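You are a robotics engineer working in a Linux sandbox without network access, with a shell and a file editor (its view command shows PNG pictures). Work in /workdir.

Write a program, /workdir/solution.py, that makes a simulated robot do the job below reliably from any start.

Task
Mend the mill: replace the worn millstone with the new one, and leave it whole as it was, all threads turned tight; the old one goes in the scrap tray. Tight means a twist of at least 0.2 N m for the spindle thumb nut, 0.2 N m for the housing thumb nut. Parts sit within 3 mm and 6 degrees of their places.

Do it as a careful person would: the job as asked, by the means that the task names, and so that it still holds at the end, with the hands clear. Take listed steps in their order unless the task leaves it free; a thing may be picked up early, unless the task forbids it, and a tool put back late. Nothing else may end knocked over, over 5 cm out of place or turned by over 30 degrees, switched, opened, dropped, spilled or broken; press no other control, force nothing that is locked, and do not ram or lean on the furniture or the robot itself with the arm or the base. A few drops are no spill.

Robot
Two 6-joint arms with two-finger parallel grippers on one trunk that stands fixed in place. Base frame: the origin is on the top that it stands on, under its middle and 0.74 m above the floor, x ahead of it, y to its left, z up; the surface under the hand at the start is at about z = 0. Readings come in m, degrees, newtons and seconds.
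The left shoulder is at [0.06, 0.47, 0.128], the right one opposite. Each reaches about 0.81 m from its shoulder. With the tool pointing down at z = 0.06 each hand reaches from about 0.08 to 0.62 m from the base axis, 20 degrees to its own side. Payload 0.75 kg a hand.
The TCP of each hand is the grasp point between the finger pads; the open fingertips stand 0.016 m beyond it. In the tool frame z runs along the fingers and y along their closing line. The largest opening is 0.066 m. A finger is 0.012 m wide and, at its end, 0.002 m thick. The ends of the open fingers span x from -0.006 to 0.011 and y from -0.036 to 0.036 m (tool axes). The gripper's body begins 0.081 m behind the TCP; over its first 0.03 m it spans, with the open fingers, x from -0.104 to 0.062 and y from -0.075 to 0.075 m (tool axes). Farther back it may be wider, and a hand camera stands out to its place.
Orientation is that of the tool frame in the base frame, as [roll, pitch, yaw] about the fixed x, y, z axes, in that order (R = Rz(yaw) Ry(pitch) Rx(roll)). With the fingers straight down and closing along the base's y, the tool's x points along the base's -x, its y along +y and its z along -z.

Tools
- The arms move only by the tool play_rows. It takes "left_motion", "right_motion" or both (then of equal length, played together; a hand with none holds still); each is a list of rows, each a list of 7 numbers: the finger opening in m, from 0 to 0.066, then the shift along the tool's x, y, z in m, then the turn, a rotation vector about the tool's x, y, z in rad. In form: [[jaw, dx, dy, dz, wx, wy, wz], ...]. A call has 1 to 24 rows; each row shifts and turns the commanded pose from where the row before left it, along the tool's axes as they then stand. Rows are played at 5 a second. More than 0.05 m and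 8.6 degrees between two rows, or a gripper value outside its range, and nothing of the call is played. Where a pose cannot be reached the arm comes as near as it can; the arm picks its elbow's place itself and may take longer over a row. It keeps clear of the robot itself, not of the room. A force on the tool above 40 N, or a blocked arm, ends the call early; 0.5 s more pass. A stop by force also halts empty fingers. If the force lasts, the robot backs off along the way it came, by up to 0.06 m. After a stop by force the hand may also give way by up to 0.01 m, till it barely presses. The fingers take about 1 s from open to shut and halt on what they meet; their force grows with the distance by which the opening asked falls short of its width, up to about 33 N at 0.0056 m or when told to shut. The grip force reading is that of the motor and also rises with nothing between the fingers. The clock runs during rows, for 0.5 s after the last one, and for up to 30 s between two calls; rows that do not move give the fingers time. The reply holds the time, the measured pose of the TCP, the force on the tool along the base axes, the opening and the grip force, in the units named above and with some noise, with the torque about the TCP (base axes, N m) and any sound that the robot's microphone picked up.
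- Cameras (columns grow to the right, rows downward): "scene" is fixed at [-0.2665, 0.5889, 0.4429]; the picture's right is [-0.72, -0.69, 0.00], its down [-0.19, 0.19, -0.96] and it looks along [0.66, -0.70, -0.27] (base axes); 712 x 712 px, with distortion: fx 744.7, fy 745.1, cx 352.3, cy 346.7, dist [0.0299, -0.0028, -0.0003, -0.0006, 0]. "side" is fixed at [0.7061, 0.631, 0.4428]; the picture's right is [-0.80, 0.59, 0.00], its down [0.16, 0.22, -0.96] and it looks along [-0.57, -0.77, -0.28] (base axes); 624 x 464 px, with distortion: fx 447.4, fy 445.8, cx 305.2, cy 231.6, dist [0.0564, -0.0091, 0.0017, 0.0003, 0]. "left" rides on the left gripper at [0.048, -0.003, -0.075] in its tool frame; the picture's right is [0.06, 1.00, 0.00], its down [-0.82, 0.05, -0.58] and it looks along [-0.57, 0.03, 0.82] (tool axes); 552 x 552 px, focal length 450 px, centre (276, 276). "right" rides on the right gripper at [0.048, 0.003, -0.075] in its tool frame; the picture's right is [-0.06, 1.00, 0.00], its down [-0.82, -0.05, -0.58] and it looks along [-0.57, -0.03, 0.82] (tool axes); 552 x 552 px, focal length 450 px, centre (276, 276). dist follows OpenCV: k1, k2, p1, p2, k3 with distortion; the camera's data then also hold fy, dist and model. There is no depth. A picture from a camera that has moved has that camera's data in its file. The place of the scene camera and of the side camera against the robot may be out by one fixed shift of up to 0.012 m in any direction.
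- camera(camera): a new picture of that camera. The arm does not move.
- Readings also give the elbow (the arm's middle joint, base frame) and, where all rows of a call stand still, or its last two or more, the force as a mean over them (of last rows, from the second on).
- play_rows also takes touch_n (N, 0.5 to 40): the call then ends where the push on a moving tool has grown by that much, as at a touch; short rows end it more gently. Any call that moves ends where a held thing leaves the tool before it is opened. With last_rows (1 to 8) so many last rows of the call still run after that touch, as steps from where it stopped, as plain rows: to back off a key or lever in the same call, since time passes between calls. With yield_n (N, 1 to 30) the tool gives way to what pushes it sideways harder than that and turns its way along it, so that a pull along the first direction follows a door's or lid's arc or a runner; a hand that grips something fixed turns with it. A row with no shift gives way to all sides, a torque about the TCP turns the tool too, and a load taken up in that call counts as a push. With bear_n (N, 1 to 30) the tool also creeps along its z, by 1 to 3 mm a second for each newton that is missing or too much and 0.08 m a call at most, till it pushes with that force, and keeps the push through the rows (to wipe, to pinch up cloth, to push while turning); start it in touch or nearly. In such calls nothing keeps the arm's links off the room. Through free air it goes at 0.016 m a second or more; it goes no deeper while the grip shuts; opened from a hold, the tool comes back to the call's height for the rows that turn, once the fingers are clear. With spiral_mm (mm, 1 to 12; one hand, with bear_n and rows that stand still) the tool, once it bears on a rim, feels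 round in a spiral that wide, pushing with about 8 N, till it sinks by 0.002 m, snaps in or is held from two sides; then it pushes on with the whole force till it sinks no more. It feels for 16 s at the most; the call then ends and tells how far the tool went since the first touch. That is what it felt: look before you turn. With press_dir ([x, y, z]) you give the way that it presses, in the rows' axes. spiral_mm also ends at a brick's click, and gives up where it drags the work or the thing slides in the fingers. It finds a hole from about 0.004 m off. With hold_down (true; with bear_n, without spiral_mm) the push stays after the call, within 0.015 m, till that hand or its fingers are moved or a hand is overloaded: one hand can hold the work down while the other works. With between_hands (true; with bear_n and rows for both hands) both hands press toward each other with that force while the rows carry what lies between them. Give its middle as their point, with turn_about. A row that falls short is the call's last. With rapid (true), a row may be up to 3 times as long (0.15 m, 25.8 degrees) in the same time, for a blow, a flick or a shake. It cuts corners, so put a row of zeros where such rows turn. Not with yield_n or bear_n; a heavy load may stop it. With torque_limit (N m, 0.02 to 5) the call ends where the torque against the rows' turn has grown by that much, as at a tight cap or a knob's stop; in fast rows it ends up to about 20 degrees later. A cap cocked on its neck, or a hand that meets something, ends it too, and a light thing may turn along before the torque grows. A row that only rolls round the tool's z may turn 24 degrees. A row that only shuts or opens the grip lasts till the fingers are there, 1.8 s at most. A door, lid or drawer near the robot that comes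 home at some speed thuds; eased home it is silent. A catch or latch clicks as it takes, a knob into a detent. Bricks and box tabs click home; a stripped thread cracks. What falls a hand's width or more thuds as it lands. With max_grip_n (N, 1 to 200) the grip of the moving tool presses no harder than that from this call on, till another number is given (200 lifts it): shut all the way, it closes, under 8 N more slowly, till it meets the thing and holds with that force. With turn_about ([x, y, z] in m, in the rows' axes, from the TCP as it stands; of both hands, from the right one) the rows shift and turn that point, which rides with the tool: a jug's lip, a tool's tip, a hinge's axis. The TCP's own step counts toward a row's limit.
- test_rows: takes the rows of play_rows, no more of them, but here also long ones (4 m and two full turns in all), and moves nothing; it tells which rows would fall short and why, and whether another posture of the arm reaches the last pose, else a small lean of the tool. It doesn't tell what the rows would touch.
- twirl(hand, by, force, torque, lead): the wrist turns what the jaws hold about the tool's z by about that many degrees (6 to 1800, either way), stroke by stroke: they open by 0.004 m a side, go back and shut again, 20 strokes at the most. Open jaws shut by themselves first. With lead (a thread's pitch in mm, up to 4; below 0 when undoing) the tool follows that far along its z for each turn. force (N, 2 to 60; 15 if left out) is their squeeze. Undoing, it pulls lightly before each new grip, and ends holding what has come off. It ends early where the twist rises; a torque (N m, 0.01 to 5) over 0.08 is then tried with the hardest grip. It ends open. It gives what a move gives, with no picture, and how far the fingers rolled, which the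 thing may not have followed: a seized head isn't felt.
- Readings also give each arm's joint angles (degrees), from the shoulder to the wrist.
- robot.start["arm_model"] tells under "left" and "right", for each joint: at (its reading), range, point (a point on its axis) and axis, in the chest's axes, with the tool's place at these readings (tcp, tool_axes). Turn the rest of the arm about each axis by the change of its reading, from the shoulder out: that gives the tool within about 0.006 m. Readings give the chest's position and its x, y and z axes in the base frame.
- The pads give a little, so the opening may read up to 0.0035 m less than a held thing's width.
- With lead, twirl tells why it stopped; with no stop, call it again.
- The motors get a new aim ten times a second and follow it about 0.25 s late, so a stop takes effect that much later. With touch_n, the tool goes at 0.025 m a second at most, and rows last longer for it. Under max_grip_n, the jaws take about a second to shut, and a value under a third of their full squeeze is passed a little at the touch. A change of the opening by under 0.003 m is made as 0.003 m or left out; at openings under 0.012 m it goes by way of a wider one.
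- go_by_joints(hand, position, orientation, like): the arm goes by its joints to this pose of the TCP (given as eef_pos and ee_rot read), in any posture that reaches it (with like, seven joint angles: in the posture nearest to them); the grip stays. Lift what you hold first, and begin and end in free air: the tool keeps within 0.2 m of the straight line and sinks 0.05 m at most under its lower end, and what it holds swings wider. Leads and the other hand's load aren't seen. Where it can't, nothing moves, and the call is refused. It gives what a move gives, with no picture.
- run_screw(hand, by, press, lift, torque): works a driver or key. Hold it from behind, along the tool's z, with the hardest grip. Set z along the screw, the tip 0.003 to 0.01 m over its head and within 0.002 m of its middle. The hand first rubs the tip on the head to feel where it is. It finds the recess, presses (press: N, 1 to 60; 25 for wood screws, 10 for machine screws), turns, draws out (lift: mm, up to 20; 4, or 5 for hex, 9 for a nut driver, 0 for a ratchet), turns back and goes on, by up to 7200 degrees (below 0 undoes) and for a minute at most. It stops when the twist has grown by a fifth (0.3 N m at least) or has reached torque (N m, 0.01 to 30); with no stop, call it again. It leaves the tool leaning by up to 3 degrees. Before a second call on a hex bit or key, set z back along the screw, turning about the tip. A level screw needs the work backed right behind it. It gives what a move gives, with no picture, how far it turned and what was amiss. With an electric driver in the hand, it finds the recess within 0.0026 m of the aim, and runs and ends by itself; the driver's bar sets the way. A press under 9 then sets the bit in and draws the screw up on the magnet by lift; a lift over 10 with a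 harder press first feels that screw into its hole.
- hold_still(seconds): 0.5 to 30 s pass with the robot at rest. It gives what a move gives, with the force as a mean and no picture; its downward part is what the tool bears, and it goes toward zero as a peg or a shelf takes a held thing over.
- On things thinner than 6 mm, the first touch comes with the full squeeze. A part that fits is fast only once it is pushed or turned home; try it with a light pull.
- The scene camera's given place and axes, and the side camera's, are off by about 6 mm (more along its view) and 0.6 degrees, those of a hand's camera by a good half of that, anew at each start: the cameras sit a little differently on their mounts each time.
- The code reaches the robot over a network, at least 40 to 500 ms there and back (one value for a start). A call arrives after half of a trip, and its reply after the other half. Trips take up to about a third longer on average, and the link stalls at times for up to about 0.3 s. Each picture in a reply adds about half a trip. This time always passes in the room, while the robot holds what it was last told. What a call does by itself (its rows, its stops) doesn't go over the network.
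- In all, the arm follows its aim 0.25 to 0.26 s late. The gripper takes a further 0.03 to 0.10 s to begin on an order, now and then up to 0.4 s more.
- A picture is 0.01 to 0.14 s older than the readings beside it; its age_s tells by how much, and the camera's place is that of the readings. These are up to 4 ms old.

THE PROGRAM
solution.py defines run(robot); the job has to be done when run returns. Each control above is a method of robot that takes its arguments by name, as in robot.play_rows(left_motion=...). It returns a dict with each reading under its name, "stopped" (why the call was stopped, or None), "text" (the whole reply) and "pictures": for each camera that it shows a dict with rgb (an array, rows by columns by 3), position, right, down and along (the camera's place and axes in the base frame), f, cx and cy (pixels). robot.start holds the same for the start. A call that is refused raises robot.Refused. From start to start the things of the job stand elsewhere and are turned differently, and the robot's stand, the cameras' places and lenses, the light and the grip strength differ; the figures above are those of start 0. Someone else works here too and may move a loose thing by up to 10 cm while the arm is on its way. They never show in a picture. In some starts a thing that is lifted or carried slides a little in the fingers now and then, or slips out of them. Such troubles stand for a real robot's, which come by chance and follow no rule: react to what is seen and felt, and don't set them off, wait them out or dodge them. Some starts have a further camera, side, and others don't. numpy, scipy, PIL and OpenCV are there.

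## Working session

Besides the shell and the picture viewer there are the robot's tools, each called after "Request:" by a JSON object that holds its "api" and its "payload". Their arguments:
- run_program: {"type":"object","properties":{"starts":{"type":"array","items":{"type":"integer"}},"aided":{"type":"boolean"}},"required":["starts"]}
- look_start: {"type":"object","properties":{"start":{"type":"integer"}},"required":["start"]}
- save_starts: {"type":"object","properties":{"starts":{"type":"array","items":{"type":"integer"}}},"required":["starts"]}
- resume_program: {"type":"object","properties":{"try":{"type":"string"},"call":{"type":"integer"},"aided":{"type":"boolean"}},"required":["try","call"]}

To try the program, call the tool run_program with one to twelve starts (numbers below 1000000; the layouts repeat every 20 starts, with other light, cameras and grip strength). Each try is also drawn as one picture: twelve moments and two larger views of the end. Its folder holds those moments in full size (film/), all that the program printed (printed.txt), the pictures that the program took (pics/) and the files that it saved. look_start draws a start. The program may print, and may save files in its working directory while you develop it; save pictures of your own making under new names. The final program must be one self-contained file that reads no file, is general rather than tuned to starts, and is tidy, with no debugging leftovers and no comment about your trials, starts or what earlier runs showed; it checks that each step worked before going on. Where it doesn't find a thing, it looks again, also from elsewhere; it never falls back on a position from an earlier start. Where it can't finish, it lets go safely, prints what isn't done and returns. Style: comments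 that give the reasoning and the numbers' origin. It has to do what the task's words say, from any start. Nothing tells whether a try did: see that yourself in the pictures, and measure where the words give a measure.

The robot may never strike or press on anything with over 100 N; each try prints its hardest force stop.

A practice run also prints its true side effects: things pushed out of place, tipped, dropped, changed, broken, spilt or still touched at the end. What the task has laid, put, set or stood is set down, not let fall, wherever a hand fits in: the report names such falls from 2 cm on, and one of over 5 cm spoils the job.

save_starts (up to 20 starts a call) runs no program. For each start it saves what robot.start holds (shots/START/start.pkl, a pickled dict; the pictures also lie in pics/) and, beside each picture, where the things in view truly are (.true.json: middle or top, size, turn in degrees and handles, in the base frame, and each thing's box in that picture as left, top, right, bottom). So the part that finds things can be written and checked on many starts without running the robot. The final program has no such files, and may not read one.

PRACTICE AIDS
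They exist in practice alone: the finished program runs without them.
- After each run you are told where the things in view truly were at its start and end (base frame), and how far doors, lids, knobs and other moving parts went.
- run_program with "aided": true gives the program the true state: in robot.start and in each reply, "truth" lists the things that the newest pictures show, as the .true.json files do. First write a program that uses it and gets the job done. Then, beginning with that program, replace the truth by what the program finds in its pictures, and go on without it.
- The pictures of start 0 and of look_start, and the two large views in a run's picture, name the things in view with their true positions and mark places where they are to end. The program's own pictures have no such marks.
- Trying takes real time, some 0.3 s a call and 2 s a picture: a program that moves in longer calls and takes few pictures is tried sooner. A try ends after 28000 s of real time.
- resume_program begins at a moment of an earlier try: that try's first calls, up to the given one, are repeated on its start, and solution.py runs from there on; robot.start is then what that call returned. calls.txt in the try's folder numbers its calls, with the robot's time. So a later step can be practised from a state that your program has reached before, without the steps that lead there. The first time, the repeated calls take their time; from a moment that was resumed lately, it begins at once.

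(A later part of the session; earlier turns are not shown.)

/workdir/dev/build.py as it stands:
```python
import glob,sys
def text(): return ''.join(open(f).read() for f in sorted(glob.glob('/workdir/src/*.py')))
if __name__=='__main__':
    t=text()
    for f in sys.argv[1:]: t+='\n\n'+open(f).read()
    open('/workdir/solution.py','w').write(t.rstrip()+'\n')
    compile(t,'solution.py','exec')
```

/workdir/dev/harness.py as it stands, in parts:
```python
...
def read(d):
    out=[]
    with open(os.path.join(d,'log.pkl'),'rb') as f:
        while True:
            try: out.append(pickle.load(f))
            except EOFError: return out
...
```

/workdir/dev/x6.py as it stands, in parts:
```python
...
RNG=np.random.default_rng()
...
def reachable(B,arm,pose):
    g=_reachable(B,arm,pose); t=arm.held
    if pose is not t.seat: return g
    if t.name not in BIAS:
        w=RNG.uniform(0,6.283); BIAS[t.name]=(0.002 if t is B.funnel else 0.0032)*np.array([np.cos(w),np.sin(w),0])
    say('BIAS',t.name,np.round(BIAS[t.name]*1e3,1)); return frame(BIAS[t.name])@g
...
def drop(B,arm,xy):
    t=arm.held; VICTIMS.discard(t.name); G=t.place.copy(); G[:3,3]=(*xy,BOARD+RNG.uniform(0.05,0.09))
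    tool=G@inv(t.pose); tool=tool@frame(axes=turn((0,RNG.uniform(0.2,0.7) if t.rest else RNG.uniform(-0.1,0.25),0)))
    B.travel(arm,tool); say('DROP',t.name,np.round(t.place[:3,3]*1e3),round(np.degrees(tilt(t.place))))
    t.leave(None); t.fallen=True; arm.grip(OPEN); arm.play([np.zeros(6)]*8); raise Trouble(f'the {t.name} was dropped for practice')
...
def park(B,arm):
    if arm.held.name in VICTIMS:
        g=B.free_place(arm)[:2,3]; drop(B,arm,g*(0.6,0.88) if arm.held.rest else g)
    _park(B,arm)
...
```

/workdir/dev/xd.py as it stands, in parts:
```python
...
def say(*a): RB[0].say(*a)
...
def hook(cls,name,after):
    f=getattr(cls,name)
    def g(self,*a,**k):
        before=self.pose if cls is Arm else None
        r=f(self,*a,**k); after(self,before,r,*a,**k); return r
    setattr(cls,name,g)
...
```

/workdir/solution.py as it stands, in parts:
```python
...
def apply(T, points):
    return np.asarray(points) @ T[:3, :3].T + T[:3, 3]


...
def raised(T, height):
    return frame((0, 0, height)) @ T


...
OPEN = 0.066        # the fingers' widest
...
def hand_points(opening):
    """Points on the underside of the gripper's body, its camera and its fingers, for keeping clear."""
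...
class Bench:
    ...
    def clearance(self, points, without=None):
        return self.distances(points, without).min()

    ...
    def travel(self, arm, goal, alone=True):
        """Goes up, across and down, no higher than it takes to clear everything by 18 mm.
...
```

```bash
cd /workdir; python3 - <<'E'
s=open('dev/x6.py').read()
s=s.replace("if pose is not t.seat: return g","if pose is not t.seat or t is not B.housing: return g")
s=s.replace("drop(B,arm,g*(0.6,0.88) if arm.held.rest else g)","drop(B,arm,g*(RNG.uniform(-0.3,0.6),RNG.uniform(0.46,0.9)) if arm.held.rest else g*(1,0.95))")
s=s.replace("    B.travel(arm,tool); say('DROP'","    while B.clearance(apply(tool,hand_points(OPEN)))<0.01: tool=raised(tool,0.01)\n    B.travel(arm,tool); say('DROP'")
s+="hook(Job,'draw_out',lambda B,_,r,t: say('DRAW',t.name,r,np.round(t.last[:3,3]*1e3)))\n"
open('dev/x7.py','w').write(s)
E
python3 dev/build.py dev/xd.py dev/x7.py; wc -l solution.py
```

```text
1707 solution.py
```

Request:
{"api": "run_program", "payload": {"starts": [86,87,88,89,90,91,92,93,94,95,96,97], "aided": true}}

```text
start 86: the program ran to its end; ended at 1440 s after 578 calls; force stops 0; side effects: mill nut on the floor; picture: runs/017_start86/film.png
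truly, at the start (base frame, m): new millstone middle [0.187, 0.218, 0.024], turned -104.0 degrees; stone housing middle [0.315, 0.065, 0.13], turned -90.0 degrees; mill funnel middle [0.315, 0.065, 0.185], turned -90.0 degrees; spindle thumb nut middle [0.315, 0.065, 0.132], turned -90.0 degrees; housing thumb nut middle [0.315, 0.141, 0.115], turned -90.0 degrees; housing thumb nut middle [0.315, -0.011, 0.115], turned -90.0 degrees; scrap tray top [0.385, -0.165, 0.018], turned -90.0 degrees; flour mill base middle [0.304, 0.065, 0.075], turned -90.0 degrees; mill work board middle [0.325, 0.065, 0.007], turned -90.0 degrees; scrap tray middle [0.385, -0.165, 0.028], turned -90.0 degrees
truly, at the end (base frame, m): new millstone middle [0.315, 0.064, 0.113], turned -98.0 degrees; stone housing middle [0.345, 0.255, 0.045], turned -180.0 degrees; mill funnel middle [0.416, 0.445, 0.05], turned -11.0 degrees; housing thumb nut middle [0.285, 0.452, 0.024], turned -50.0 degrees; housing thumb nut middle [0.448, -0.326, 0.024], turned -105.0 degrees; worn millstone middle [0.386, -0.168, 0.028], turned -112.0 degrees; scrap tray top [0.385, -0.165, 0.018], turned -90.0 degrees; scrap tray middle [0.385, -0.165, 0.028], turned -90.0 degrees; flour mill base middle [0.304, 0.065, 0.075], turned -90.0 degrees; mill work board middle [0.325, 0.065, 0.007], turned -90.0 degrees
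Trouble: the right housing nut was dropped for practice.
Trouble: the spindle nut was dropped for practice.
Trouble: no hand can get at the spindle nut.
Trouble: no hand can get at the spindle nut.
Trouble: no hand can get at the spindle nut.
Trouble: no hand can get at the spindle nut.
Trouble: no hand can get at the spindle nut.
Trouble: no hand can get at the spindle nut.
Trouble: no hand can get at the spindle nut.
Trouble: no hand can get at the spindle nut.
Not done: put on the spindle nut; put on the housing; put on the right housing nut; put on the left housing nut; put on the funnel

start 87: the program ran to its end; ended at 1154 s after 617 calls; force stops 0; side effects: none; picture: runs/017_start87/film.png
truly, at the start (base frame, m): new millstone middle [0.247, 0.263, 0.024], turned -138.0 degrees; stone housing middle [0.315, -0.035, 0.13], turned -90.0 degrees; mill funnel middle [0.315, -0.035, 0.185], turned -90.0 degrees; spindle thumb nut middle [0.315, -0.035, 0.132], turned -90.0 degrees; housing thumb nut middle [0.315, 0.041, 0.115], turned -90.0 degrees; housing thumb nut middle [0.315, -0.111, 0.115], turned -90.0 degrees; scrap tray top [0.385, -0.265, 0.018], turned -90.0 degrees; scrap tray middle [0.385, -0.265, 0.028], turned -90.0 degrees
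truly, at the end (base frame, m): new millstone middle [0.315, -0.036, 0.113], turned -154.0 degrees; stone housing middle [0.315, -0.034, 0.13], turned -90.0 degrees; mill funnel middle [0.315, -0.034, 0.185], turned -92.0 degrees; spindle thumb nut middle [0.315, -0.035, 0.132], turned 86.0 degrees; housing thumb nut middle [0.315, 0.041, 0.115], turned -149.0 degrees; housing thumb nut middle [0.315, -0.111, 0.115], turned 10.0 degrees; worn millstone middle [0.384, -0.266, 0.028], turned -118.0 degrees; scrap tray top [0.385, -0.265, 0.018], turned -90.0 degrees; scrap tray middle [0.385, -0.265, 0.028], turned -90.0 degrees
Trouble: the right housing nut was dropped for practice.
Trouble: the spindle nut was dropped for practice.
The mill is mended.

start 88: the program ran to its end; ended at 1321 s after 596 calls; force stops 0; side effects: none; picture: runs/017_start88/film.png
truly, at the start (base frame, m): new millstone middle [0.231, 0.247, 0.024], turned 178.0 degrees; stone housing middle [0.315, -0.035, 0.13], turned -90.0 degrees; mill funnel middle [0.315, -0.035, 0.185], turned -90.0 degrees; spindle thumb nut middle [0.315, -0.035, 0.132], turned -90.0 degrees; housing thumb nut middle [0.315, 0.041, 0.115], turned -90.0 degrees; housing thumb nut middle [0.315, -0.111, 0.115], turned -90.0 degrees; scrap tray top [0.385, -0.265, 0.018], turned -90.0 degrees; flour mill base middle [0.304, -0.035, 0.075], turned -90.0 degrees; mill work board middle [0.325, -0.035, 0.007], turned -90.0 degrees; scrap tray middle [0.385, -0.265, 0.028], turned -90.0 degrees
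truly, at the end (base frame, m): new millstone middle [0.315, -0.035, 0.113], turned 166.0 degrees; stone housing middle [0.315, -0.035, 0.13], turned -90.0 degrees; mill funnel middle [0.315, -0.034, 0.185], turned 50.0 degrees; spindle thumb nut middle [0.315, -0.035, 0.132], turned -123.0 degrees; housing thumb nut middle [0.315, 0.041, 0.115], turned -127.0 degrees; housing thumb nut middle [0.315, -0.111, 0.115], turned -133.0 degrees; worn millstone middle [0.384, -0.264, 0.028], turned -117.0 degrees; scrap tray top [0.385, -0.265, 0.018], turned -90.0 degrees; scrap tray middle [0.385, -0.265, 0.028], turned -90.0 degrees
Trouble: the funnel was dropped for practice.
Trouble: the new stone was dropped for practice.
Trouble: the funnel is not where it was.
The mill is mended.

start 89: the program ran to its end; ended at 1249 s after 564 calls; force stops 0; side effects: none; picture: runs/017_start89/film.png
truly, at the start (base frame, m): new millstone middle [0.249, 0.216, 0.024], turned 149.0 degrees; stone housing middle [0.315, 0.065, 0.13], turned -90.0 degrees; mill funnel middle [0.315, 0.065, 0.185], turned -90.0 degrees; spindle thumb nut middle [0.315, 0.065, 0.132], turned -90.0 degrees; housing thumb nut middle [0.315, 0.141, 0.115], turned -90.0 degrees; housing thumb nut middle [0.315, -0.011, 0.115], turned -90.0 degrees; worn millstone middle [0.315, 0.065, 0.113], turned -90.0 degrees; scrap tray top [0.385, -0.165, 0.018], turned -90.0 degrees; flour mill base middle [0.304, 0.065, 0.075], turned -90.0 degrees; mill work board middle [0.325, 0.065, 0.007], turned -90.0 degrees; scrap tray middle [0.385, -0.165, 0.028], turned -90.0 degrees
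truly, at the end (base frame, m): new millstone middle [0.316, 0.065, 0.113], turned 143.0 degrees; stone housing middle [0.316, 0.065, 0.13], turned -90.0 degrees; mill funnel middle [0.316, 0.065, 0.185], turned -74.0 degrees; spindle thumb nut middle [0.315, 0.065, 0.132], turned -58.0 degrees; housing thumb nut middle [0.315, 0.141, 0.115], turned -136.0 degrees; housing thumb nut middle [0.315, -0.011, 0.115], turned -131.0 degrees; worn millstone middle [0.386, -0.164, 0.028], turned -112.0 degrees; scrap tray top [0.385, -0.165, 0.018], turned -90.0 degrees; scrap tray middle [0.385, -0.165, 0.028], turned -90.0 degrees; flour mill base middle [0.303, 0.065, 0.075], turned -90.0 degrees
Trouble: the housing was dropped for practice.
Trouble: the spindle nut was dropped for practice.
The mill is mended.

start 90: the program ran to its end; ended at 1243 s after 607 calls; force stops 0; side effects: none; picture: runs/017_start90/film.png
truly, at the start (base frame, m): new millstone middle [0.251, 0.243, 0.024], turned -135.0 degrees; stone housing middle [0.315, -0.035, 0.13], turned -90.0 degrees; mill funnel middle [0.315, -0.035, 0.185], turned -90.0 degrees; housing thumb nut middle [0.315, 0.041, 0.115], turned -90.0 degrees; housing thumb nut middle [0.315, -0.111, 0.115], turned -90.0 degrees; scrap tray top [0.385, -0.265, 0.018], turned -90.0 degrees; scrap tray middle [0.385, -0.265, 0.028], turned -90.0 degrees
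truly, at the end (base frame, m): new millstone middle [0.314, -0.036, 0.113], turned -151.0 degrees; stone housing middle [0.315, -0.034, 0.13], turned -90.0 degrees; mill funnel middle [0.315, -0.035, 0.185], turned -70.0 degrees; spindle thumb nut middle [0.315, -0.035, 0.132], turned -120.0 degrees; housing thumb nut middle [0.315, 0.041, 0.115], turned -73.0 degrees; housing thumb nut middle [0.315, -0.111, 0.115], turned -174.0 degrees; worn millstone middle [0.384, -0.265, 0.028], turned -117.0 degrees; scrap tray top [0.385, -0.265, 0.018], turned -90.0 degrees; scrap tray middle [0.385, -0.265, 0.028], turned -90.0 degrees
Trouble: the left housing nut was dropped for practice.
Trouble: the right housing nut was dropped for practice.
The mill is mended.

start 91: the program ran to its end; ended at 1211 s after 568 calls; force stops 0; side effects: none; picture: runs/017_start91/film.png
truly, at the start (base frame, m): new millstone middle [0.208, 0.234, 0.024], turned 91.0 degrees; stone housing middle [0.315, 0.065, 0.13], turned -90.0 degrees; mill funnel middle [0.315, 0.065, 0.185], turned -90.0 degrees; spindle thumb nut middle [0.315, 0.065, 0.132], turned -90.0 degrees; housing thumb nut middle [0.315, 0.141, 0.115], turned -90.0 degrees; housing thumb nut middle [0.315, -0.011, 0.115], turned -90.0 degrees; scrap tray top [0.385, -0.165, 0.018], turned -90.0 degrees; flour mill base middle [0.304, 0.065, 0.075], turned -90.0 degrees; mill work board middle [0.325, 0.065, 0.007], turned -90.0 degrees; scrap tray middle [0.385, -0.165, 0.028], turned -90.0 degrees
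truly, at the end (base frame, m): new millstone middle [0.315, 0.064, 0.113], turned 90.0 degrees; stone housing middle [0.315, 0.066, 0.13], turned -90.0 degrees; mill funnel middle [0.315, 0.065, 0.185], turned -88.0 degrees; spindle thumb nut middle [0.315, 0.065, 0.132], turned -116.0 degrees; housing thumb nut middle [0.315, 0.141, 0.115], turned -174.0 degrees; housing thumb nut middle [0.315, -0.011, 0.115], turned -127.0 degrees; worn millstone middle [0.387, -0.166, 0.028], turned -112.0 degrees; scrap tray top [0.386, -0.165, 0.018], turned -90.0 degrees; scrap tray middle [0.386, -0.165, 0.028], turned -90.0 degrees; flour mill base middle [0.304, 0.065, 0.075], turned -90.0 degrees
Trouble: the left housing nut was dropped for practice.
Trouble: the housing was dropped for practice.
Trouble: the housing is not where it was.
The mill is mended.

start 92: the program ran to its end; ended at 6911 s after 1025 calls; force stops 0; side effects: none; picture: runs/017_start92/film.png
truly, at the start (base frame, m): new millstone middle [0.184, 0.246, 0.024], turned -35.0 degrees; stone housing middle [0.315, 0.065, 0.13], turned -90.0 degrees; mill funnel middle [0.315, 0.065, 0.185], turned -90.0 degrees; spindle thumb nut middle [0.315, 0.065, 0.132], turned -90.0 degrees; housing thumb nut middle [0.315, 0.141, 0.115], turned -90.0 degrees; housing thumb nut middle [0.315, -0.011, 0.115], turned -90.0 degrees; scrap tray top [0.385, -0.165, 0.018], turned -90.0 degrees; flour mill base middle [0.304, 0.065, 0.075], turned -90.0 degrees; mill work board middle [0.325, 0.065, 0.007], turned -90.0 degrees; scrap tray middle [0.385, -0.165, 0.028], turned -90.0 degrees
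truly, at the end (base frame, m): new millstone middle [0.184, 0.246, 0.024], turned -35.0 degrees; stone housing middle [0.315, 0.065, 0.13], turned -90.0 degrees; mill funnel middle [0.38, 0.5, 0.045], turned -89.0 degrees; spindle thumb nut middle [0.315, 0.065, 0.132], turned -90.0 degrees; housing thumb nut middle [0.315, 0.141, 0.115], turned -90.0 degrees; housing thumb nut middle [0.315, -0.011, 0.115], turned -90.0 degrees; scrap tray top [0.385, -0.165, 0.018], turned -90.0 degrees; scrap tray middle [0.385, -0.165, 0.028], turned -90.0 degrees; flour mill base middle [0.303, 0.065, 0.075], turned -90.0 degrees; mill work board middle [0.325, 0.065, 0.007], turned -90.0 degrees
Trouble: the funnel was dropped for practice.
Trouble: the funnel cannot be found.
Trouble: the funnel cannot be found.
Trouble: the funnel cannot be found.
Trouble: the funnel cannot be found.
Trouble: the funnel cannot be found.
Trouble: the funnel cannot be found.
Trouble: the funnel cannot be found.
Not done: take off the funnel; take off the left housing nut; take off the right housing nut; take off the housing; take off the spindle nut; put the worn stone in the scrap tray; put on the new stone; put on the spindle nut; put on the housing; put on the right housing nut; put on the left housing nut; put on the funnel

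start 93: the program ran to its end; ended at 1292 s after 514 calls; force stops 0; side effects: none; picture: runs/017_start93/film.png
truly, at the start (base frame, m): new millstone middle [0.216, 0.241, 0.024], turned -128.0 degrees; stone housing middle [0.315, -0.035, 0.13], turned -90.0 degrees; mill funnel middle [0.315, -0.035, 0.185], turned -90.0 degrees; spindle thumb nut middle [0.315, -0.035, 0.132], turned -90.0 degrees; housing thumb nut middle [0.315, 0.041, 0.115], turned -90.0 degrees; housing thumb nut middle [0.315, -0.111, 0.115], turned -90.0 degrees; scrap tray top [0.385, -0.265, 0.018], turned -90.0 degrees; flour mill base middle [0.303, -0.035, 0.075], turned -90.0 degrees; scrap tray middle [0.385, -0.265, 0.028], turned -90.0 degrees; mill work board middle [0.325, -0.035, 0.007], turned -90.0 degrees
truly, at the end (base frame, m): new millstone middle [0.314, -0.035, 0.113], turned -137.0 degrees; stone housing middle [0.315, -0.034, 0.13], turned -90.0 degrees; mill funnel middle [0.316, -0.035, 0.185], turned -70.0 degrees; spindle thumb nut middle [0.315, -0.035, 0.132], turned -123.0 degrees; housing thumb nut middle [0.315, 0.041, 0.115], turned -100.0 degrees; housing thumb nut middle [0.315, -0.111, 0.115], turned -136.0 degrees; worn millstone middle [0.385, -0.267, 0.028], turned -117.0 degrees; scrap tray top [0.385, -0.265, 0.018], turned -90.0 degrees; scrap tray middle [0.385, -0.265, 0.028], turned -90.0 degrees
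Trouble: the funnel was dropped for practice.
Trouble: the left housing nut was dropped for practice.
The mill is mended.

start 94: the program ran to its end; ended at 1129 s after 555 calls; force stops 0; side effects: none; picture: runs/017_start94/film.png
truly, at the start (base frame, m): new millstone middle [0.257, 0.236, 0.024], turned -116.0 degrees; stone housing middle [0.315, 0.065, 0.13], turned -90.0 degrees; mill funnel middle [0.315, 0.065, 0.185], turned -90.0 degrees; spindle thumb nut middle [0.315, 0.065, 0.132], turned -90.0 degrees; housing thumb nut middle [0.315, 0.141, 0.115], turned -90.0 degrees; housing thumb nut middle [0.315, -0.011, 0.115], turned -90.0 degrees; worn millstone middle [0.315, 0.065, 0.113], turned -90.0 degrees; scrap tray top [0.385, -0.165, 0.018], turned -90.0 degrees; flour mill base middle [0.304, 0.065, 0.075], turned -90.0 degrees; mill work board middle [0.325, 0.065, 0.007], turned -90.0 degrees; scrap tray middle [0.385, -0.165, 0.028], turned -90.0 degrees
truly, at the end (base frame, m): new millstone middle [0.315, 0.064, 0.113], turned -126.0 degrees; stone housing middle [0.314, 0.064, 0.13], turned -90.0 degrees; mill funnel middle [0.314, 0.064, 0.185], turned -72.0 degrees; spindle thumb nut middle [0.315, 0.065, 0.132], turned -119.0 degrees; housing thumb nut middle [0.315, 0.141, 0.115], turned -120.0 degrees; housing thumb nut middle [0.315, -0.011, 0.115], turned -123.0 degrees; worn millstone middle [0.387, -0.165, 0.028], turned -112.0 degrees; scrap tray top [0.385, -0.165, 0.018], turned -90.0 degrees; scrap tray middle [0.385, -0.165, 0.028], turned -90.0 degrees; flour mill base middle [0.304, 0.065, 0.075], turned -90.0 degrees
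Trouble: the left housing nut was dropped for practice.
Trouble: the housing was dropped for practice.
The mill is mended.

start 95: the program ran to its end; ended at 1409 s after 608 calls; force stops 0; side effects: none; picture: runs/017_start95/film.png
truly, at the start (base frame, m): new millstone middle [0.198, 0.212, 0.024], turned -23.0 degrees; stone housing middle [0.315, -0.035, 0.13], turned -90.0 degrees; mill funnel middle [0.315, -0.035, 0.185], turned -90.0 degrees; spindle thumb nut middle [0.315, -0.035, 0.132], turned -90.0 degrees; housing thumb nut middle [0.315, 0.041, 0.115], turned -90.0 degrees; housing thumb nut middle [0.315, -0.111, 0.115], turned -90.0 degrees; scrap tray top [0.385, -0.265, 0.018], turned -90.0 degrees; flour mill base middle [0.303, -0.035, 0.075], turned -90.0 degrees; mill work board middle [0.325, -0.035, 0.007], turned -90.0 degrees; scrap tray middle [0.385, -0.265, 0.028], turned -90.0 degrees
truly, at the end (base frame, m): new millstone middle [0.315, -0.034, 0.113], turned -23.0 degrees; stone housing middle [0.315, -0.036, 0.13], turned -91.0 degrees; mill funnel middle [0.315, -0.035, 0.185], turned -6.0 degrees; spindle thumb nut middle [0.315, -0.035, 0.132], turned -67.0 degrees; housing thumb nut middle [0.315, 0.041, 0.115], turned -130.0 degrees; housing thumb nut middle [0.315, -0.111, 0.115], turned -161.0 degrees; worn millstone middle [0.384, -0.265, 0.028], turned -117.0 degrees; scrap tray top [0.386, -0.265, 0.018], turned -90.0 degrees; scrap tray middle [0.386, -0.265, 0.028], turned -90.0 degrees
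Trouble: the funnel was dropped for practice.
Trouble: the housing slipped out of the fingers.
Trouble: the spindle nut was dropped for practice.
Trouble: the spindle nut is not where it was.
The mill is mended.

start 96: the program ran to its end; ended at 2082 s after 804 calls; force stops 0; side effects: none; picture: runs/017_start96/film.png
truly, at the start (base frame, m): new millstone middle [0.264, 0.255, 0.024], turned 131.0 degrees; stone housing middle [0.315, -0.035, 0.13], turned -90.0 degrees; mill funnel middle [0.315, -0.035, 0.185], turned -90.0 degrees; housing thumb nut middle [0.315, 0.041, 0.115], turned -90.0 degrees; housing thumb nut middle [0.315, -0.111, 0.115], turned -90.0 degrees; scrap tray top [0.385, -0.265, 0.018], turned -90.0 degrees; scrap tray middle [0.385, -0.265, 0.028], turned -90.0 degrees
truly, at the end (base frame, m): new millstone middle [0.264, 0.255, 0.024], turned 131.0 degrees; stone housing middle [0.225, -0.252, 0.045], turned -90.0 degrees; mill funnel middle [0.296, -0.414, 0.05], turned -94.0 degrees; spindle thumb nut middle [0.267, -0.373, 0.023], turned 63.0 degrees; housing thumb nut middle [0.443, 0.354, 0.024], turned -73.0 degrees; housing thumb nut middle [0.355, -0.28, 0.031], turned 176.0 degrees; worn millstone middle [0.315, -0.035, 0.113], turned -90.0 degrees; scrap tray top [0.385, -0.265, 0.018], turned -90.0 degrees; scrap tray middle [0.385, -0.265, 0.028], turned -90.0 degrees; flour mill base middle [0.304, -0.035, 0.075], turned -90.0 degrees; mill work board middle [0.325, -0.035, 0.007], turned -90.0 degrees
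Trouble: the right housing nut was dropped for practice.
Trouble: the spindle nut was dropped for practice.
Trouble: no hand can get at the right housing nut.
Trouble: the housing is not where it was.
Trouble: no hand can get at the right housing nut.
Trouble: no hand can get at the right housing nut.
Trouble: no hand can get at the right housing nut.
Trouble: no hand can get at the right housing nut.
Trouble: no hand can get at the right housing nut.
Trouble: no hand can get at the right housing nut.
Not done: put the worn stone in the scrap tray; put on the new stone; put on the spindle nut; put on the housing; put on the right housing nut; put on the left housing nut; put on the funnel

start 97: the program ran to its end; ended at 1197 s after 585 calls; force stops 0; side effects: none; picture: runs/017_start97/film.png
truly, at the start (base frame, m): new millstone middle [0.229, 0.245, 0.024], turned 151.0 degrees; stone housing middle [0.315, 0.065, 0.13], turned -90.0 degrees; mill funnel middle [0.315, 0.065, 0.185], turned -90.0 degrees; spindle thumb nut middle [0.315, 0.065, 0.132], turned -90.0 degrees; housing thumb nut middle [0.315, 0.141, 0.115], turned -90.0 degrees; housing thumb nut middle [0.315, -0.011, 0.115], turned -90.0 degrees; scrap tray top [0.385, -0.165, 0.018], turned -90.0 degrees; flour mill base middle [0.304, 0.065, 0.075], turned -90.0 degrees; mill work board middle [0.325, 0.065, 0.007], turned -90.0 degrees; scrap tray middle [0.385, -0.165, 0.028], turned -90.0 degrees; mill leaflet middle [0.596, 0.108, 0.133], turned -90.0 degrees
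truly, at the end (base frame, m): new millstone middle [0.316, 0.064, 0.113], turned 146.0 degrees; stone housing middle [0.314, 0.065, 0.13], turned -90.0 degrees; mill funnel middle [0.314, 0.064, 0.185], turned -67.0 degrees; spindle thumb nut middle [0.315, 0.065, 0.132], turned -8.0 degrees; housing thumb nut middle [0.315, 0.141, 0.115], turned 170.0 degrees; housing thumb nut middle [0.315, -0.011, 0.115], turned -149.0 degrees; worn millstone middle [0.385, -0.164, 0.028], turned -111.0 degrees; scrap tray top [0.385, -0.165, 0.018], turned -90.0 degrees; scrap tray middle [0.385, -0.165, 0.028], turned -90.0 degrees; flour mill base middle [0.303, 0.065, 0.075], turned -90.0 degrees
Trouble: the left housing nut was dropped for practice.
Trouble: the spindle nut was dropped for practice.
The mill is mended.
```

```bash
cd /workdir; ls; ls dev runs | head -150; wc -l src/*; cat dev/sum.sh
```

```text
dev
pics
runs
shots
solution.py
src
start0
dev:
__pycache__
all_scene.png
all_side.png
ba.py
ba2.py
build.py
clean_013.py
crop.py
data.py
e1.py
e2.py
e3.py
e4.py
e5.py
e6.py
e7.py
e8.py
e9.py
ed.py
fake.py
fits1.pkl
fits3.pkl
harness.py
kin.py
lib.py
m.png
m1.png
mock.py
model0.py
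mont.py
replay.py
show.py
src_v1
src_v2
src_v3
src_v4
src_v5
sum.sh
t1.py
t10.py
t11.py
t12.py
t13.py
t14.py
t15.py
t16.py
t17.py
t18.py
t19.py
t2.py
t20.py
t21.py
t22.py
t23.out
t23.pkl
t23.py
t24.py
t25.py
t26.py
t27.py
t28.py
t29.py
t3.py
t30.pkl
t30.py
t31.py
t32.py
t33.pkl
t33.py
t34.py
t35.py
t4.py
t40.py
t41.py
t42.py
t43.py
t44.py
t45.py
t46.py
t47.py
t5.py
t6.py
t7.py
t8.py
t9.py
v0.py
x1.py
x2.py
x3.py
x4.py
x5.py
x6.py
x7.py
xc.py
xd.py
z1.png
z2.png

runs:
002_start0
003_start0
003_start15
003_start2
003_start9
004_start2
004_start3
005_start0
006_start0
007_start0
008_start0
009_start0
010_start20
010_start22
010_start29
010_start35
011_start40
011_start41
011_start43
011_start44
011_start45
011_start46
011_start47
011_start48
011_start50
011_start51
011_start52
011_start53
012_start54
012_start55
012_start56
012_start57
012_start58
012_start59
012_start60
012_start61
012_start62
012_start63
012_start64
012_start65
013_start100
013_start101
013_start102
013_start103
013_start104
013_start105
013_start106
013_start107
013_start108
013_start109
  120 src/a_geometry.py
  203 src/b_vision.py
  147 src/c_shapes.py
  250 src/d_arm.py
  362 src/e_bench.py
  503 src/f_job.py
 1585 total
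#!/bin/bash
# usage: sum.sh 011
for d in /workdir/runs/$1_start*; do echo "== $(basename $d) $(tail -1 $d/log.txt | cut -c1-22)"; grep 'PRINT\|TIGHTEN\|sits\|left the tool\|sound\|hear\|PECKS' $d/log.txt | sed 's/\[(\[.*//; s/ r[0-9]*\]/]/' | cut -c1-${2:-150}; done
```

```bash
cd /workdir; cat src/a_geometry.py src/b_vision.py src/c_shapes.py
```

```text
"""Mends the mill: takes it apart, changes the millstone, and puts it together again.

The fixed cameras are too coarse for fits with a millimetre of play, and the arms' readings are
degrees out. So the program fits the outlines of the mill and its parts in the hand cameras'
pictures, learns each arm's errors from these fits, and moves in the mill's own frame. Each step
checks its result; after any trouble the bench is looked over and the step is done again.
"""
import itertools

import cv2
import numpy as np
from scipy.linalg import block_diag
from scipy.spatial import ConvexHull
from scipy.spatial.transform import Rotation

norm = np.linalg.norm


# ---------------------------------------------------------------- poses (4 x 4)

def turn(vector):
    return Rotation.from_rotvec(vector).as_matrix()


def frame(place=(0, 0, 0), axes=None):
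    T = np.eye(4)
    T[:3, 3] = place
    if axes is not None:
        T[:3, :3] = axes
    return T


def inv(T):
    return frame(-T[:3, :3].T @ T[:3, 3], T[:3, :3].T)


def apply(T, points):
    return np.asarray(points) @ T[:3, :3].T + T[:3, 3]


def twist(T):
    """A pose as six numbers, shift and rotation vector; nudge is the way back."""
    return np.r_[T[:3, 3], Rotation.from_matrix(T[:3, :3]).as_rotvec()]


def nudge(x):
    return frame(x[:3], turn(x[3:]))


def gap(T, U):
    """Shift and turn that lead from U to T, in the axes that both are given in."""
    return twist(frame(T[:3, 3] - U[:3, 3], T[:3, :3] @ U[:3, :3].T))


def moved(T, x):
    return frame(T[:3, 3] + x[:3], turn(x[3:]) @ T[:3, :3])


def raised(T, height):
    return frame((0, 0, height)) @ T


def spin(angle):
    return frame(axes=turn((0, 0, angle)))


def heading(T):
    return np.arctan2(T[1, 0] - T[0, 1], T[0, 0] + T[1, 1])


def facing(T):
    """The yaw of a tool pose, as downward takes it."""
    return np.arctan2(-T[0, 1], T[1, 1])


def tilt(T):
    return np.arccos(np.clip(T[2, 2], -1, 1))


def upright(T):
    return frame(T[:3, 3]) @ spin(heading(T))


def wrap(angle, period=2 * np.pi):
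    return (angle + period / 2) % period - period / 2


def downward(place, yaw, lean=0.):
    """Tool pose with the fingers down, their tips leaning out towards yaw."""
    return frame(place, turn((0, 0, yaw)) @ turn((0, -lean, 0)) @ np.diag([-1., 1, -1]))


def backed(tool, length):
    return tool @ frame((0, 0, -length))


def meeting(camera, ray, height):
    """Where a camera's ray comes down to this height."""
    ray = camera[:3, :3] @ ray
    return camera[:3, 3] + ray * (height - camera[2, 3]) / min(ray[2], -1e-3)


def spread(shift, angle):
    """Covariance of a pose from standard deviations in m and degrees."""
    return np.diag(np.r_[np.ones(3) * shift, np.radians(np.ones(3) * angle)] ** 2)


def grid(reach, step, axes=np.eye(3)):
    """Shifts on a square grid in the plane of the first two of these axes."""
    marks = np.linspace(-reach, reach, 2 * int(round(reach / step)) + 1)
    return np.array(np.meshgrid(marks, marks)).reshape(2, -1).T @ axes[:3, :2].T


def carried(doubt, T):
    """The covariance of a frame's pose, in the own axes of something that rides on it at T."""
    R = T[:3, :3].T
    A = np.block([[R, R @ np.cross(T[:3, 3], np.eye(3))], [np.zeros((3, 3)), R]])
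    return A @ doubt @ A.T


# ---------------------------------------------------------------- finding outlines in pictures

def shade(rgb):
    """Log brightness and two log colour ratios: their steps at an edge hardly
    depend on the light or on a camera's colour cast. All strong reds count alike."""
    log = np.log(np.asarray(rgb, np.float32) + 20)
    return np.stack([0.35 * log.mean(-1), np.minimum(log[..., 0] - log[..., 1], 0.7),
                     0.8 * (log[..., 1] - log[..., 2])], -1)


SHADES = {name: shade(rgb) for name, rgb in dict(
    wood=(230, 170, 100), green=(70, 120, 75), grey=(190, 170, 145), white=(225, 205, 175),
    black=(50, 40, 35), stone=(235, 205, 155), worn=(150, 100, 60), red=(200, 45, 35),
    brass=(160, 105, 15), steel=(200, 185, 165)).items()}


def agreement(step, change):
    """How far steps of shade go the expected way. Where none is expected, any way counts."""
    return np.where(change.any(-1), (step * change).sum(-1), norm(step, axis=-1))


class Piece:
    """A convex piece of a thing. A 'solid' shows its outline and hides what is behind
    it, a 'screen' only hides; a 'face' is a flat end of one, a 'hole' a dark opening, and a
    'throat' a hole that is seen through the open top of a solid."""

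    def __init__(self, points, colour, kind='solid', weight=1.):
        self.points, self.colour, self.kind, self.weight = points, colour, kind, weight
        self.planes = None
        if kind in ('solid', 'screen'):
            planes = ConvexHull(points).equations
            self.planes = planes[np.unique(np.round(planes, 4), axis=0, return_index=True)[1]]

    def distance(self, points):
        """About how far each point lies outside the piece."""
        return (points @ self.planes[:, :3].T + self.planes[:, 3]).max(1)

    def depth(self, T, rays):
        """Depth at which rays from the camera enter the piece, which lies at T."""
        normals = self.planes[:, :3] @ T[:3, :3].T
        slope = rays @ normals.T
        slope[np.abs(slope) < 1e-12] = 1e-12
        depth = (normals @ T[:3, 3] - self.planes[:, 3]) / slope
        enter = np.where(slope < 0, depth, 0).max(1)
        leave = np.where(slope > 0, depth, np.inf).min(1)
        return np.where(enter < leave, enter, np.inf)


class View:
    """A hand camera's picture. All poses in here are in the camera's frame."""

    def __init__(self, picture):
        self.rgb, self.f = picture['rgb'], picture['f']
        self.centre = np.array([picture['cx'], picture['cy']]) - 0.5
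        self.size = np.array(self.rgb.shape[1::-1])
        self.shades = shade(cv2.GaussianBlur(self.rgb.astype(np.float32), (0, 0), 0.8))
        self.slopes = {}

    def pixels(self, points):
        return points[..., :2] / np.maximum(points[..., 2:], 1e-3) * self.f + self.centre

    def rays(self, uv):
        return np.concatenate([(uv - self.centre) / self.f, np.ones(uv.shape[:-1] + (1,))], -1)

    def inside(self, uv, margin=4):
        return ((uv > margin) & (uv < self.size - 1 - margin)).all(-1)

    def sample(self, uv, image=None):
        uv = uv.astype(np.float32)
        return cv2.remap(self.shades if image is None else image, uv[..., 0], uv[..., 1],
                         cv2.INTER_LINEAR, borderMode=cv2.BORDER_REPLICATE)

    def patches(self, mask, area):
        """Rays through the middles of the three largest patches of a mask that cover this many pixels."""
        mask = cv2.morphologyEx(mask.astype(np.uint8), cv2.MORPH_OPEN, np.ones((5, 5)))
        _, _, stats, middles = cv2.connectedComponentsWithStats(mask)
        areas = stats[1:, cv2.CC_STAT_AREA]
        return [self.rays(middles[k + 1]) for k in np.argsort(-areas)[:3] if areas[k] > area]

    def red(self, T, reach):
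        """The share of red in a square around a pose. Its two colour ratios differ by
        about 0.6, those of light and dark wood by under 0.2."""
        uv = self.pixels(apply(T, grid(reach, reach / 5)))
        return ((self.sample(uv[None])[0] @ (0, 1, -1) > 0.4) & self.inside(uv)).mean()

    def outline(self, piece, T, spacing):
        """Points along the piece's outline, and the outward direction in the picture."""
        corners = apply(T, piece.points)
        if corners[:, 2].min() < 0.008:
            return np.zeros((0, 3)), np.zeros((0, 2))
        uv = self.pixels(corners)
        i = cv2.convexHull(uv.astype(np.float32), returnPoints=False)[:, 0]
        j = np.roll(i, -1)
        sides = uv[j] - uv[i]
        lengths = norm(sides, axis=1) + 1e-9
        ends = np.r_[0, np.cumsum(lengths)]
        count = int(np.clip(ends[-1] / spacing, 14, 900))
        along = (np.arange(count) + 0.5) * ends[-1] / count
        k = np.searchsorted(ends, along) - 1
        i, j, t = i[k], j[k], (along - ends[k]) / lengths[k]
        t = (t * corners[i, 2] / (t * corners[i, 2] + (1 - t) * corners[j, 2]))[:, None]
        points = piece.points[i] * (1 - t) + piece.points[j] * t
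        outward = sides[k, ::-1] * (1, -1) / lengths[k, None]
        outward *= np.sign(((uv[i] - uv.mean(0)) * outward).sum())
        seen = self.inside(self.pixels(apply(T, points)))
        return points[seen], outward[seen]

    def edges(self, pieces, T, others=(), spacing=5):
        """The visible part of the pieces' outlines: points, outward directions, the change
        of shade to expect across them, and weights. others are (piece, pose) pairs."""
        shown = [p for p in pieces if p.kind != 'screen']
        outlines = [self.outline(p, T, spacing) for p in shown]
        points, outward = (np.vstack(part) for part in zip(*outlines))
        owner = np.repeat(np.arange(len(shown)), [len(o[0]) for o in outlines])
        solids = [(p, U) for p, U in [(p, T) for p in pieces] + list(others)
                  if p.planes is not None]
        depth = apply(T, points)[:, 2]
        uv = self.pixels(apply(T, points))
        on, outside, within = (
            np.array([p.depth(U, self.rays(uv + step * outward)) for p, U in solids])
            for step in (0, 3, -3))
        own = np.array([[p is q and U is T for q in shown] for p, U in solids])[:, owner]
        colours = np.array([p.colour for p, _ in solids] + ['wood'])
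        for k, piece in enumerate(shown):
            if piece.kind == 'throat':
                rays = self.rays(uv[owner == k])
                for j in np.flatnonzero(colours[:-1] == piece.colour):
                    entry = apply(inv(T), rays * np.minimum(on[j, owner == k], 9)[:, None])
                    own[j, owner == k] = entry[:, 2] > solids[j][0].points[:, 2].max() - 1e-4
        keep = np.where(own, np.inf, on).min(0) > depth - 0.0008
        keep &= np.where(own, np.inf, np.minimum(outside, within)).min(0) > depth - 0.008
        behind = np.where(np.isfinite(outside.min(0)), outside.argmin(0), -1)
        change = np.array([SHADES[c] for c in colours])[behind]
        for k, piece in enumerate(shown):
            mine = owner == k
            alike = colours[behind[mine]] == piece.colour
            if piece.kind == 'solid':
                # Glossy things mirror the lamps, so they may be darker or brighter than their ground.
                change[mine] = (change[mine] - SHADES[piece.colour]) * (piece.colour not in ('worn', 'brass'))
                keep[mine] &= ~alike
            elif piece.kind == 'face':
                change[mine] = 0
                keep[mine] &= alike & (outside[:, mine].min(0) < depth[mine] + 0.008)
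            else:
                change[mine] = (1, 0, 0)
        change = change[keep] / (norm(change[keep], axis=1, keepdims=True) + 1e-9)
        weights = np.array([p.weight for p in shown])[owner[keep]]
        return points[keep], outward[keep], change, weights

    def scan(self, pieces, T, others, shifts, blur=2.5):
        """Tries the outline at each of many shifts. Returns the pose at which the picture
        steps most as expected along it, and a score from 0 to 1."""
        if blur not in self.slopes:
            soft = cv2.GaussianBlur(self.shades, (0, 0), blur) * blur / 8
            self.slopes[blur] = cv2.Sobel(soft, -1, 1, 0), cv2.Sobel(soft, -1, 0, 1)
        points, outward, change, _ = self.edges(pieces, T, others, spacing=8)
        if len(points) < 12:
            return T, 0.
        uv = self.pixels(apply(T, points) + shifts[:, None])
        slope = sum(self.sample(uv, s) * outward[:, k:k + 1] for k, s in enumerate(self.slopes[blur]))
        scores = (np.clip(agreement(slope, change) / 0.05, 0, 1) * self.inside(uv)).mean(1)
        return frame(shifts[scores.argmax()]) @ T, scores.max()

    def crossings(self, uv, outward, change, reach):
        """Places and strengths of the edges on a short line across each outline point."""
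        steps = np.arange(-reach - 2., reach + 3)
        line = uv[:, None] + steps[:, None] * outward[:, None]
        aside = (outward[:, ::-1] * (1, -1))[:, None]
        shades = sum(self.sample(line + k * aside) for k in (-1.5, 0, 1.5)) / 3
        rise = agreement(shades[:, 2:] - shades[:, :-2], change[:, None])
        before, mid, after = rise[:, :-2], rise[:, 1:-1], rise[:, 2:]
        peak = (mid >= before) & (mid > after) & (mid > 0.025) & (mid > 0.35 * rise.max(1)[:, None])
        fine = 0.5 * (before - after) / np.minimum(before - 2 * mid + after, -1e-9)
        return steps[2:-2] + np.clip(fine, -0.5, 0.5), np.where(peak, mid, 0)

    def fit(self, pieces, T, doubt, others=(), prior=None, reaches=(12, 8, 4, 3)):
        """Pulls the outline onto the picture's edges, searching less far (pixels) in each
        round; doubt is the covariance of the prior, in the thing's own axes. Returns the
        pose, its covariance, and the share and number of outline points that found an edge."""
        prior = T if prior is None else prior
        stiffness = np.linalg.inv(doubt)
        for reach in reaches:
            points, outward, change, weights = self.edges(pieces, T, others)
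            if len(points) < 12:
                return T, doubt, 0., 0
            uv = self.pixels(apply(T, points))
            places, strengths = self.crossings(uv, outward, change, reach)
            for scale in np.geomspace(0.6 * reach, max(0.6, 0.2 * reach), 5):
                X = apply(T, points)
                miss = places - ((self.pixels(X) - uv) * outward).sum(1)[:, None]
                trust = np.sqrt(np.minimum(strengths / 0.3, 1)) / (1 + (miss / scale) ** 2) ** 2
                best = np.arange(len(points)), trust.argmax(1)
                miss, trust = miss[best], trust[best] * weights / max(1.5, 2 * scale) ** 2
                push = np.c_[outward, -(outward * X[:, :2]).sum(1) / X[:, 2]] * self.f / X[:, 2:]
                push = push @ T[:3, :3]
                J = np.c_[push, np.cross(points, push)]
                total = J.T @ (J * trust[:, None]) + stiffness
                pull = J.T @ (trust * miss) - stiffness @ twist(inv(prior) @ T)
                T = T @ nudge(np.linalg.solve(total, pull))
        found = (trust > 0) & (np.abs(miss) < np.maximum(1.5, 0.0004 * self.f / X[:, 2]))
        return T, np.linalg.inv(total), np.average(found, weights=weights), found.sum()


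# ---------------------------------------------------------------- the things
# Sizes were measured from hand camera pictures. The mill's frame has its origin on
# the table under the spindle, y along the two studs and x away from the robot.

BOARD = 0.014       # top of the work board
DECK = 0.099        # top of the mill's body
STUD = 0.076        # from the spindle to each stud
TRAY_FLOOR = 0.004
OPEN = 0.066        # the fingers' widest


def ring(radius, z, y=0.):
    angles = np.arange(40) * np.pi / 20
    return np.c_[radius * np.cos(angles), y + radius * np.sin(angles), np.full(40, z)]


def lathe(*profile, y=0.):
    return np.vstack([ring(radius, z, y) for radius, z in profile])


def rod(radius, low, high, y=0.):
    return lathe((radius, low), (radius, high), y=y)


def block(low, high, radius=1e-4):
    """A box with rounded edges."""
    ways = np.array([w for w in np.ndindex(3, 3, 3) if max(w) == 2], float)
    ways *= radius / norm(ways, axis=1, keepdims=True)
    return np.vstack([np.where(side, high, low) + (ways - radius) * (2 * np.array(side) - 1)
                      for side in np.ndindex(2, 2, 2)])


def fingers(opening, kind='screen'):
    """The two fingers in the tool frame; as a screen they are given a safety margin."""
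    margin = 0.0012 if kind == 'screen' else 0.
    corners = ((0.0049, -margin, 0.016), (0.0049, 0.0015 + margin, 0.016),
               (0.0236, 0.0042 - margin, -0.045), (0.0158, 0.0317 + margin, -0.045))
    return [Piece(np.array([(0.0034 + x * (width + margin), side * (opening / 2 + y), z + margin)
                            for x in (1, -1) for width, y, z in corners]), 'black', kind)
            for side in (1, -1)]


def hand_points(opening):
    """Points on the underside of the gripper's body, its camera and its fingers, for keeping clear."""
    points = [grid(1, 1 / 8) * (0.083, 0.075, 0) + (-0.021, 0, -0.081),
              grid(1, 1) * (0.015, 0.025, 0) + (0.051, 0, -0.064)]
    for finger in fingers(opening, 'solid'):
        tips, roots = finger.points[[0, 1, 4, 5]], finger.points[[2, 3, 6, 7]]
        points += [tips + (roots - tips) * t for t in np.linspace(0, 1.5, 10)]
    return np.vstack(points)


def pin(radius, low, high, y=0.):
    return Piece(lathe((radius, low), (radius, high - 0.0015), (radius - 0.0008, high), y=y), 'steel')


def wheel(colour, radius, bore, low, high):
    """A knob or a stone, its bore open at the top and at the very bottom of the thing."""
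    return ([Piece(rod(radius, low, high), colour)] + [Piece(ring(radius, z), colour, 'face') for z in (low, high)]
            + [Piece(ring(bore, z), colour, 'hole') for z in (0, high)])


def bin_of(x, y, height, colour):
    """A floor and eight walls, 3 mm thick; the short ones stand for the rounded corners."""
    rim = np.array([(x, y - 0.006), (x - 0.006, y), (0.006 - x, y), (-x, y - 0.006)])
    rim = np.vstack([rim, -rim])
    plans = [(rim, TRAY_FLOOR)] + [(np.vstack([side, side * (1 - 0.003 / x, 1 - 0.003 / y)]), height)
                                   for side in np.stack([rim, np.roll(rim, 1, 0)], 1)]
    return [Piece(np.array([(*p, z) for p in plan for z in (0.0015, top)]), colour) for plan, top in plans]


PLANK = Piece(block((-0.14, -0.42, 0), (0.16, 0.42, BOARD)), 'wood', 'screen')
BODY = [Piece(block((-0.0545, -0.0995, 0.016), (0.0545, 0.0995, 0.099), 0.006), 'green'),
        Piece(block((-0.078, -0.014, 0.05), (-0.054, 0.014, 0.083)), 'steel', 'screen'),
        Piece(rod(0.0219, 0.099, 0.103), 'steel'), pin(0.00375, 0.103, 0.135),
        pin(0.0029, 0.099, 0.119, STUD), pin(0.0029, 0.099, 0.119, -STUD)]
HOUSING = [Piece(np.vstack([rod(0.0399, 0, 0.006), rod(0.0134, 0, 0.006, STUD),
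                            rod(0.0134, 0, 0.006, -STUD)]), 'grey'),
           Piece(rod(0.0362, 0.006, 0.036), 'grey'), Piece(rod(0.0252, 0.036, 0.062), 'grey'),
           Piece(ring(0.0179, 0.062), 'grey', 'hole'),
           Piece(ring(0.0039, 0.006, STUD), 'grey', 'hole'),
           Piece(ring(0.0039, 0.006, -STUD), 'grey', 'hole')]
# The funnel's rim is white on white, and its edges vanish in some light, so they count little.
FUNNEL = [Piece(rod(0.017, 0, 0.012), 'white'), Piece(rod(0.0252, 0.012, 0.0217), 'white'),
          Piece(lathe((0.0252, 0.0217), (0.0505, 0.0499), (0.0505, 0.072)), 'white'),
          Piece(ring(0.0505, 0.072), 'white', 'face', 0.3), Piece(ring(0.0465, 0.072), 'white', 'hole', 0.3),
          Piece(ring(0.0136, 0.022), 'white', 'throat')]
NUT = [Piece(rod(0.0076, 0, 0.0092), 'black')] + wheel('black', 0.01305, 0.0032, 0.0092, 0.020)
SPINDLE_NUT = [Piece(rod(0.0076, 0, 0.0068), 'brass')] + wheel('brass', 0.01305, 0.0041, 0.0068, 0.018)
WORN_STONE = wheel('worn', 0.028, 0.0044, 0, 0.020)
NEW_STONE = wheel('stone', 0.028, 0.0044, 0, 0.020)
LABEL = Piece(block((-0.0505, -0.03, 0), (-0.0493, 0.03, 0.024)), 'wood', 'screen')
TRAY = bin_of(0.0493, 0.0595, 0.0265, 'red') + [LABEL]


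class Thing:
    """A part, with its origin in the middle of its underside.

    pose is in the mill's frame, or in the tool frame while an arm holds it, or None while it
    is not known. seat is its place in the mill. The fingers take it where it is width wide,
    with the TCP at hold, as [off its axis, up]. On its way in it meets its stud or rim at
    entry above the seat, and slides down to rest above the seat, where a thread begins.
    After a fall it is looked for at tilts of up to topple."""

    def __init__(self, name, pieces, seat=None, width=0., hold=(0, 0), entry=0., rest=0., topple=0.):
        self.name, self.pieces, self.topple = name, pieces, topple
        self.width, self.hold, self.entry, self.rest = width, hold, entry, rest
        self.opening = min(OPEN, width + 0.016)     # of the fingers, to take it or let it go
        self.seat = self.pose = None if seat is None else frame(seat)
        self.seated, self.holder, self.tight = seat is not None, None, True
        self.taken = None           # how it lay in the fingers when they shut
        self.last = np.eye(4)       # where it was when it got lost
        self.fallen = False
        self.points = np.vstack([p.points for p in pieces])
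        self.radius = norm(self.points[:, :2], axis=1).max()
        self.height = self.points[:, 2].max()
        self.middle = np.array([0, 0, self.height / 2])
        self.round = np.ptp(self.points[:, 1]) < 1.05 * np.ptp(self.points[:, 0])

    @property
    def place(self):
        """Its pose in the mill's frame, held or not."""
        return self.holder.pose @ self.pose if self.holder else self.pose

    @property
    def lying(self):
        return self.pose is not None and not self.seated and not self.holder

    def tipped(self, angles):
        """Poses in its own frame: tipped about its middle by each of these angles, every way."""
        return [frame(self.middle, turn((angle * np.cos(way), angle * np.sin(way), 0))) @ frame(-self.middle)
                for angle in angles
                for way in np.linspace(0, 2 * np.pi, 1 + int(12 * np.sin(angle) ** 0.5), endpoint=False)]

    def leave(self, pose):
        """Notes that it now stands by itself at pose, or with None, that it is lost."""
        if self.pose is not None:
            self.last = self.place
        if self.holder:
            self.holder.held = None
        self.pose, self.holder, self.seated = pose, None, False


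class Trouble(Exception):
    """A step did not go as it should."""
```

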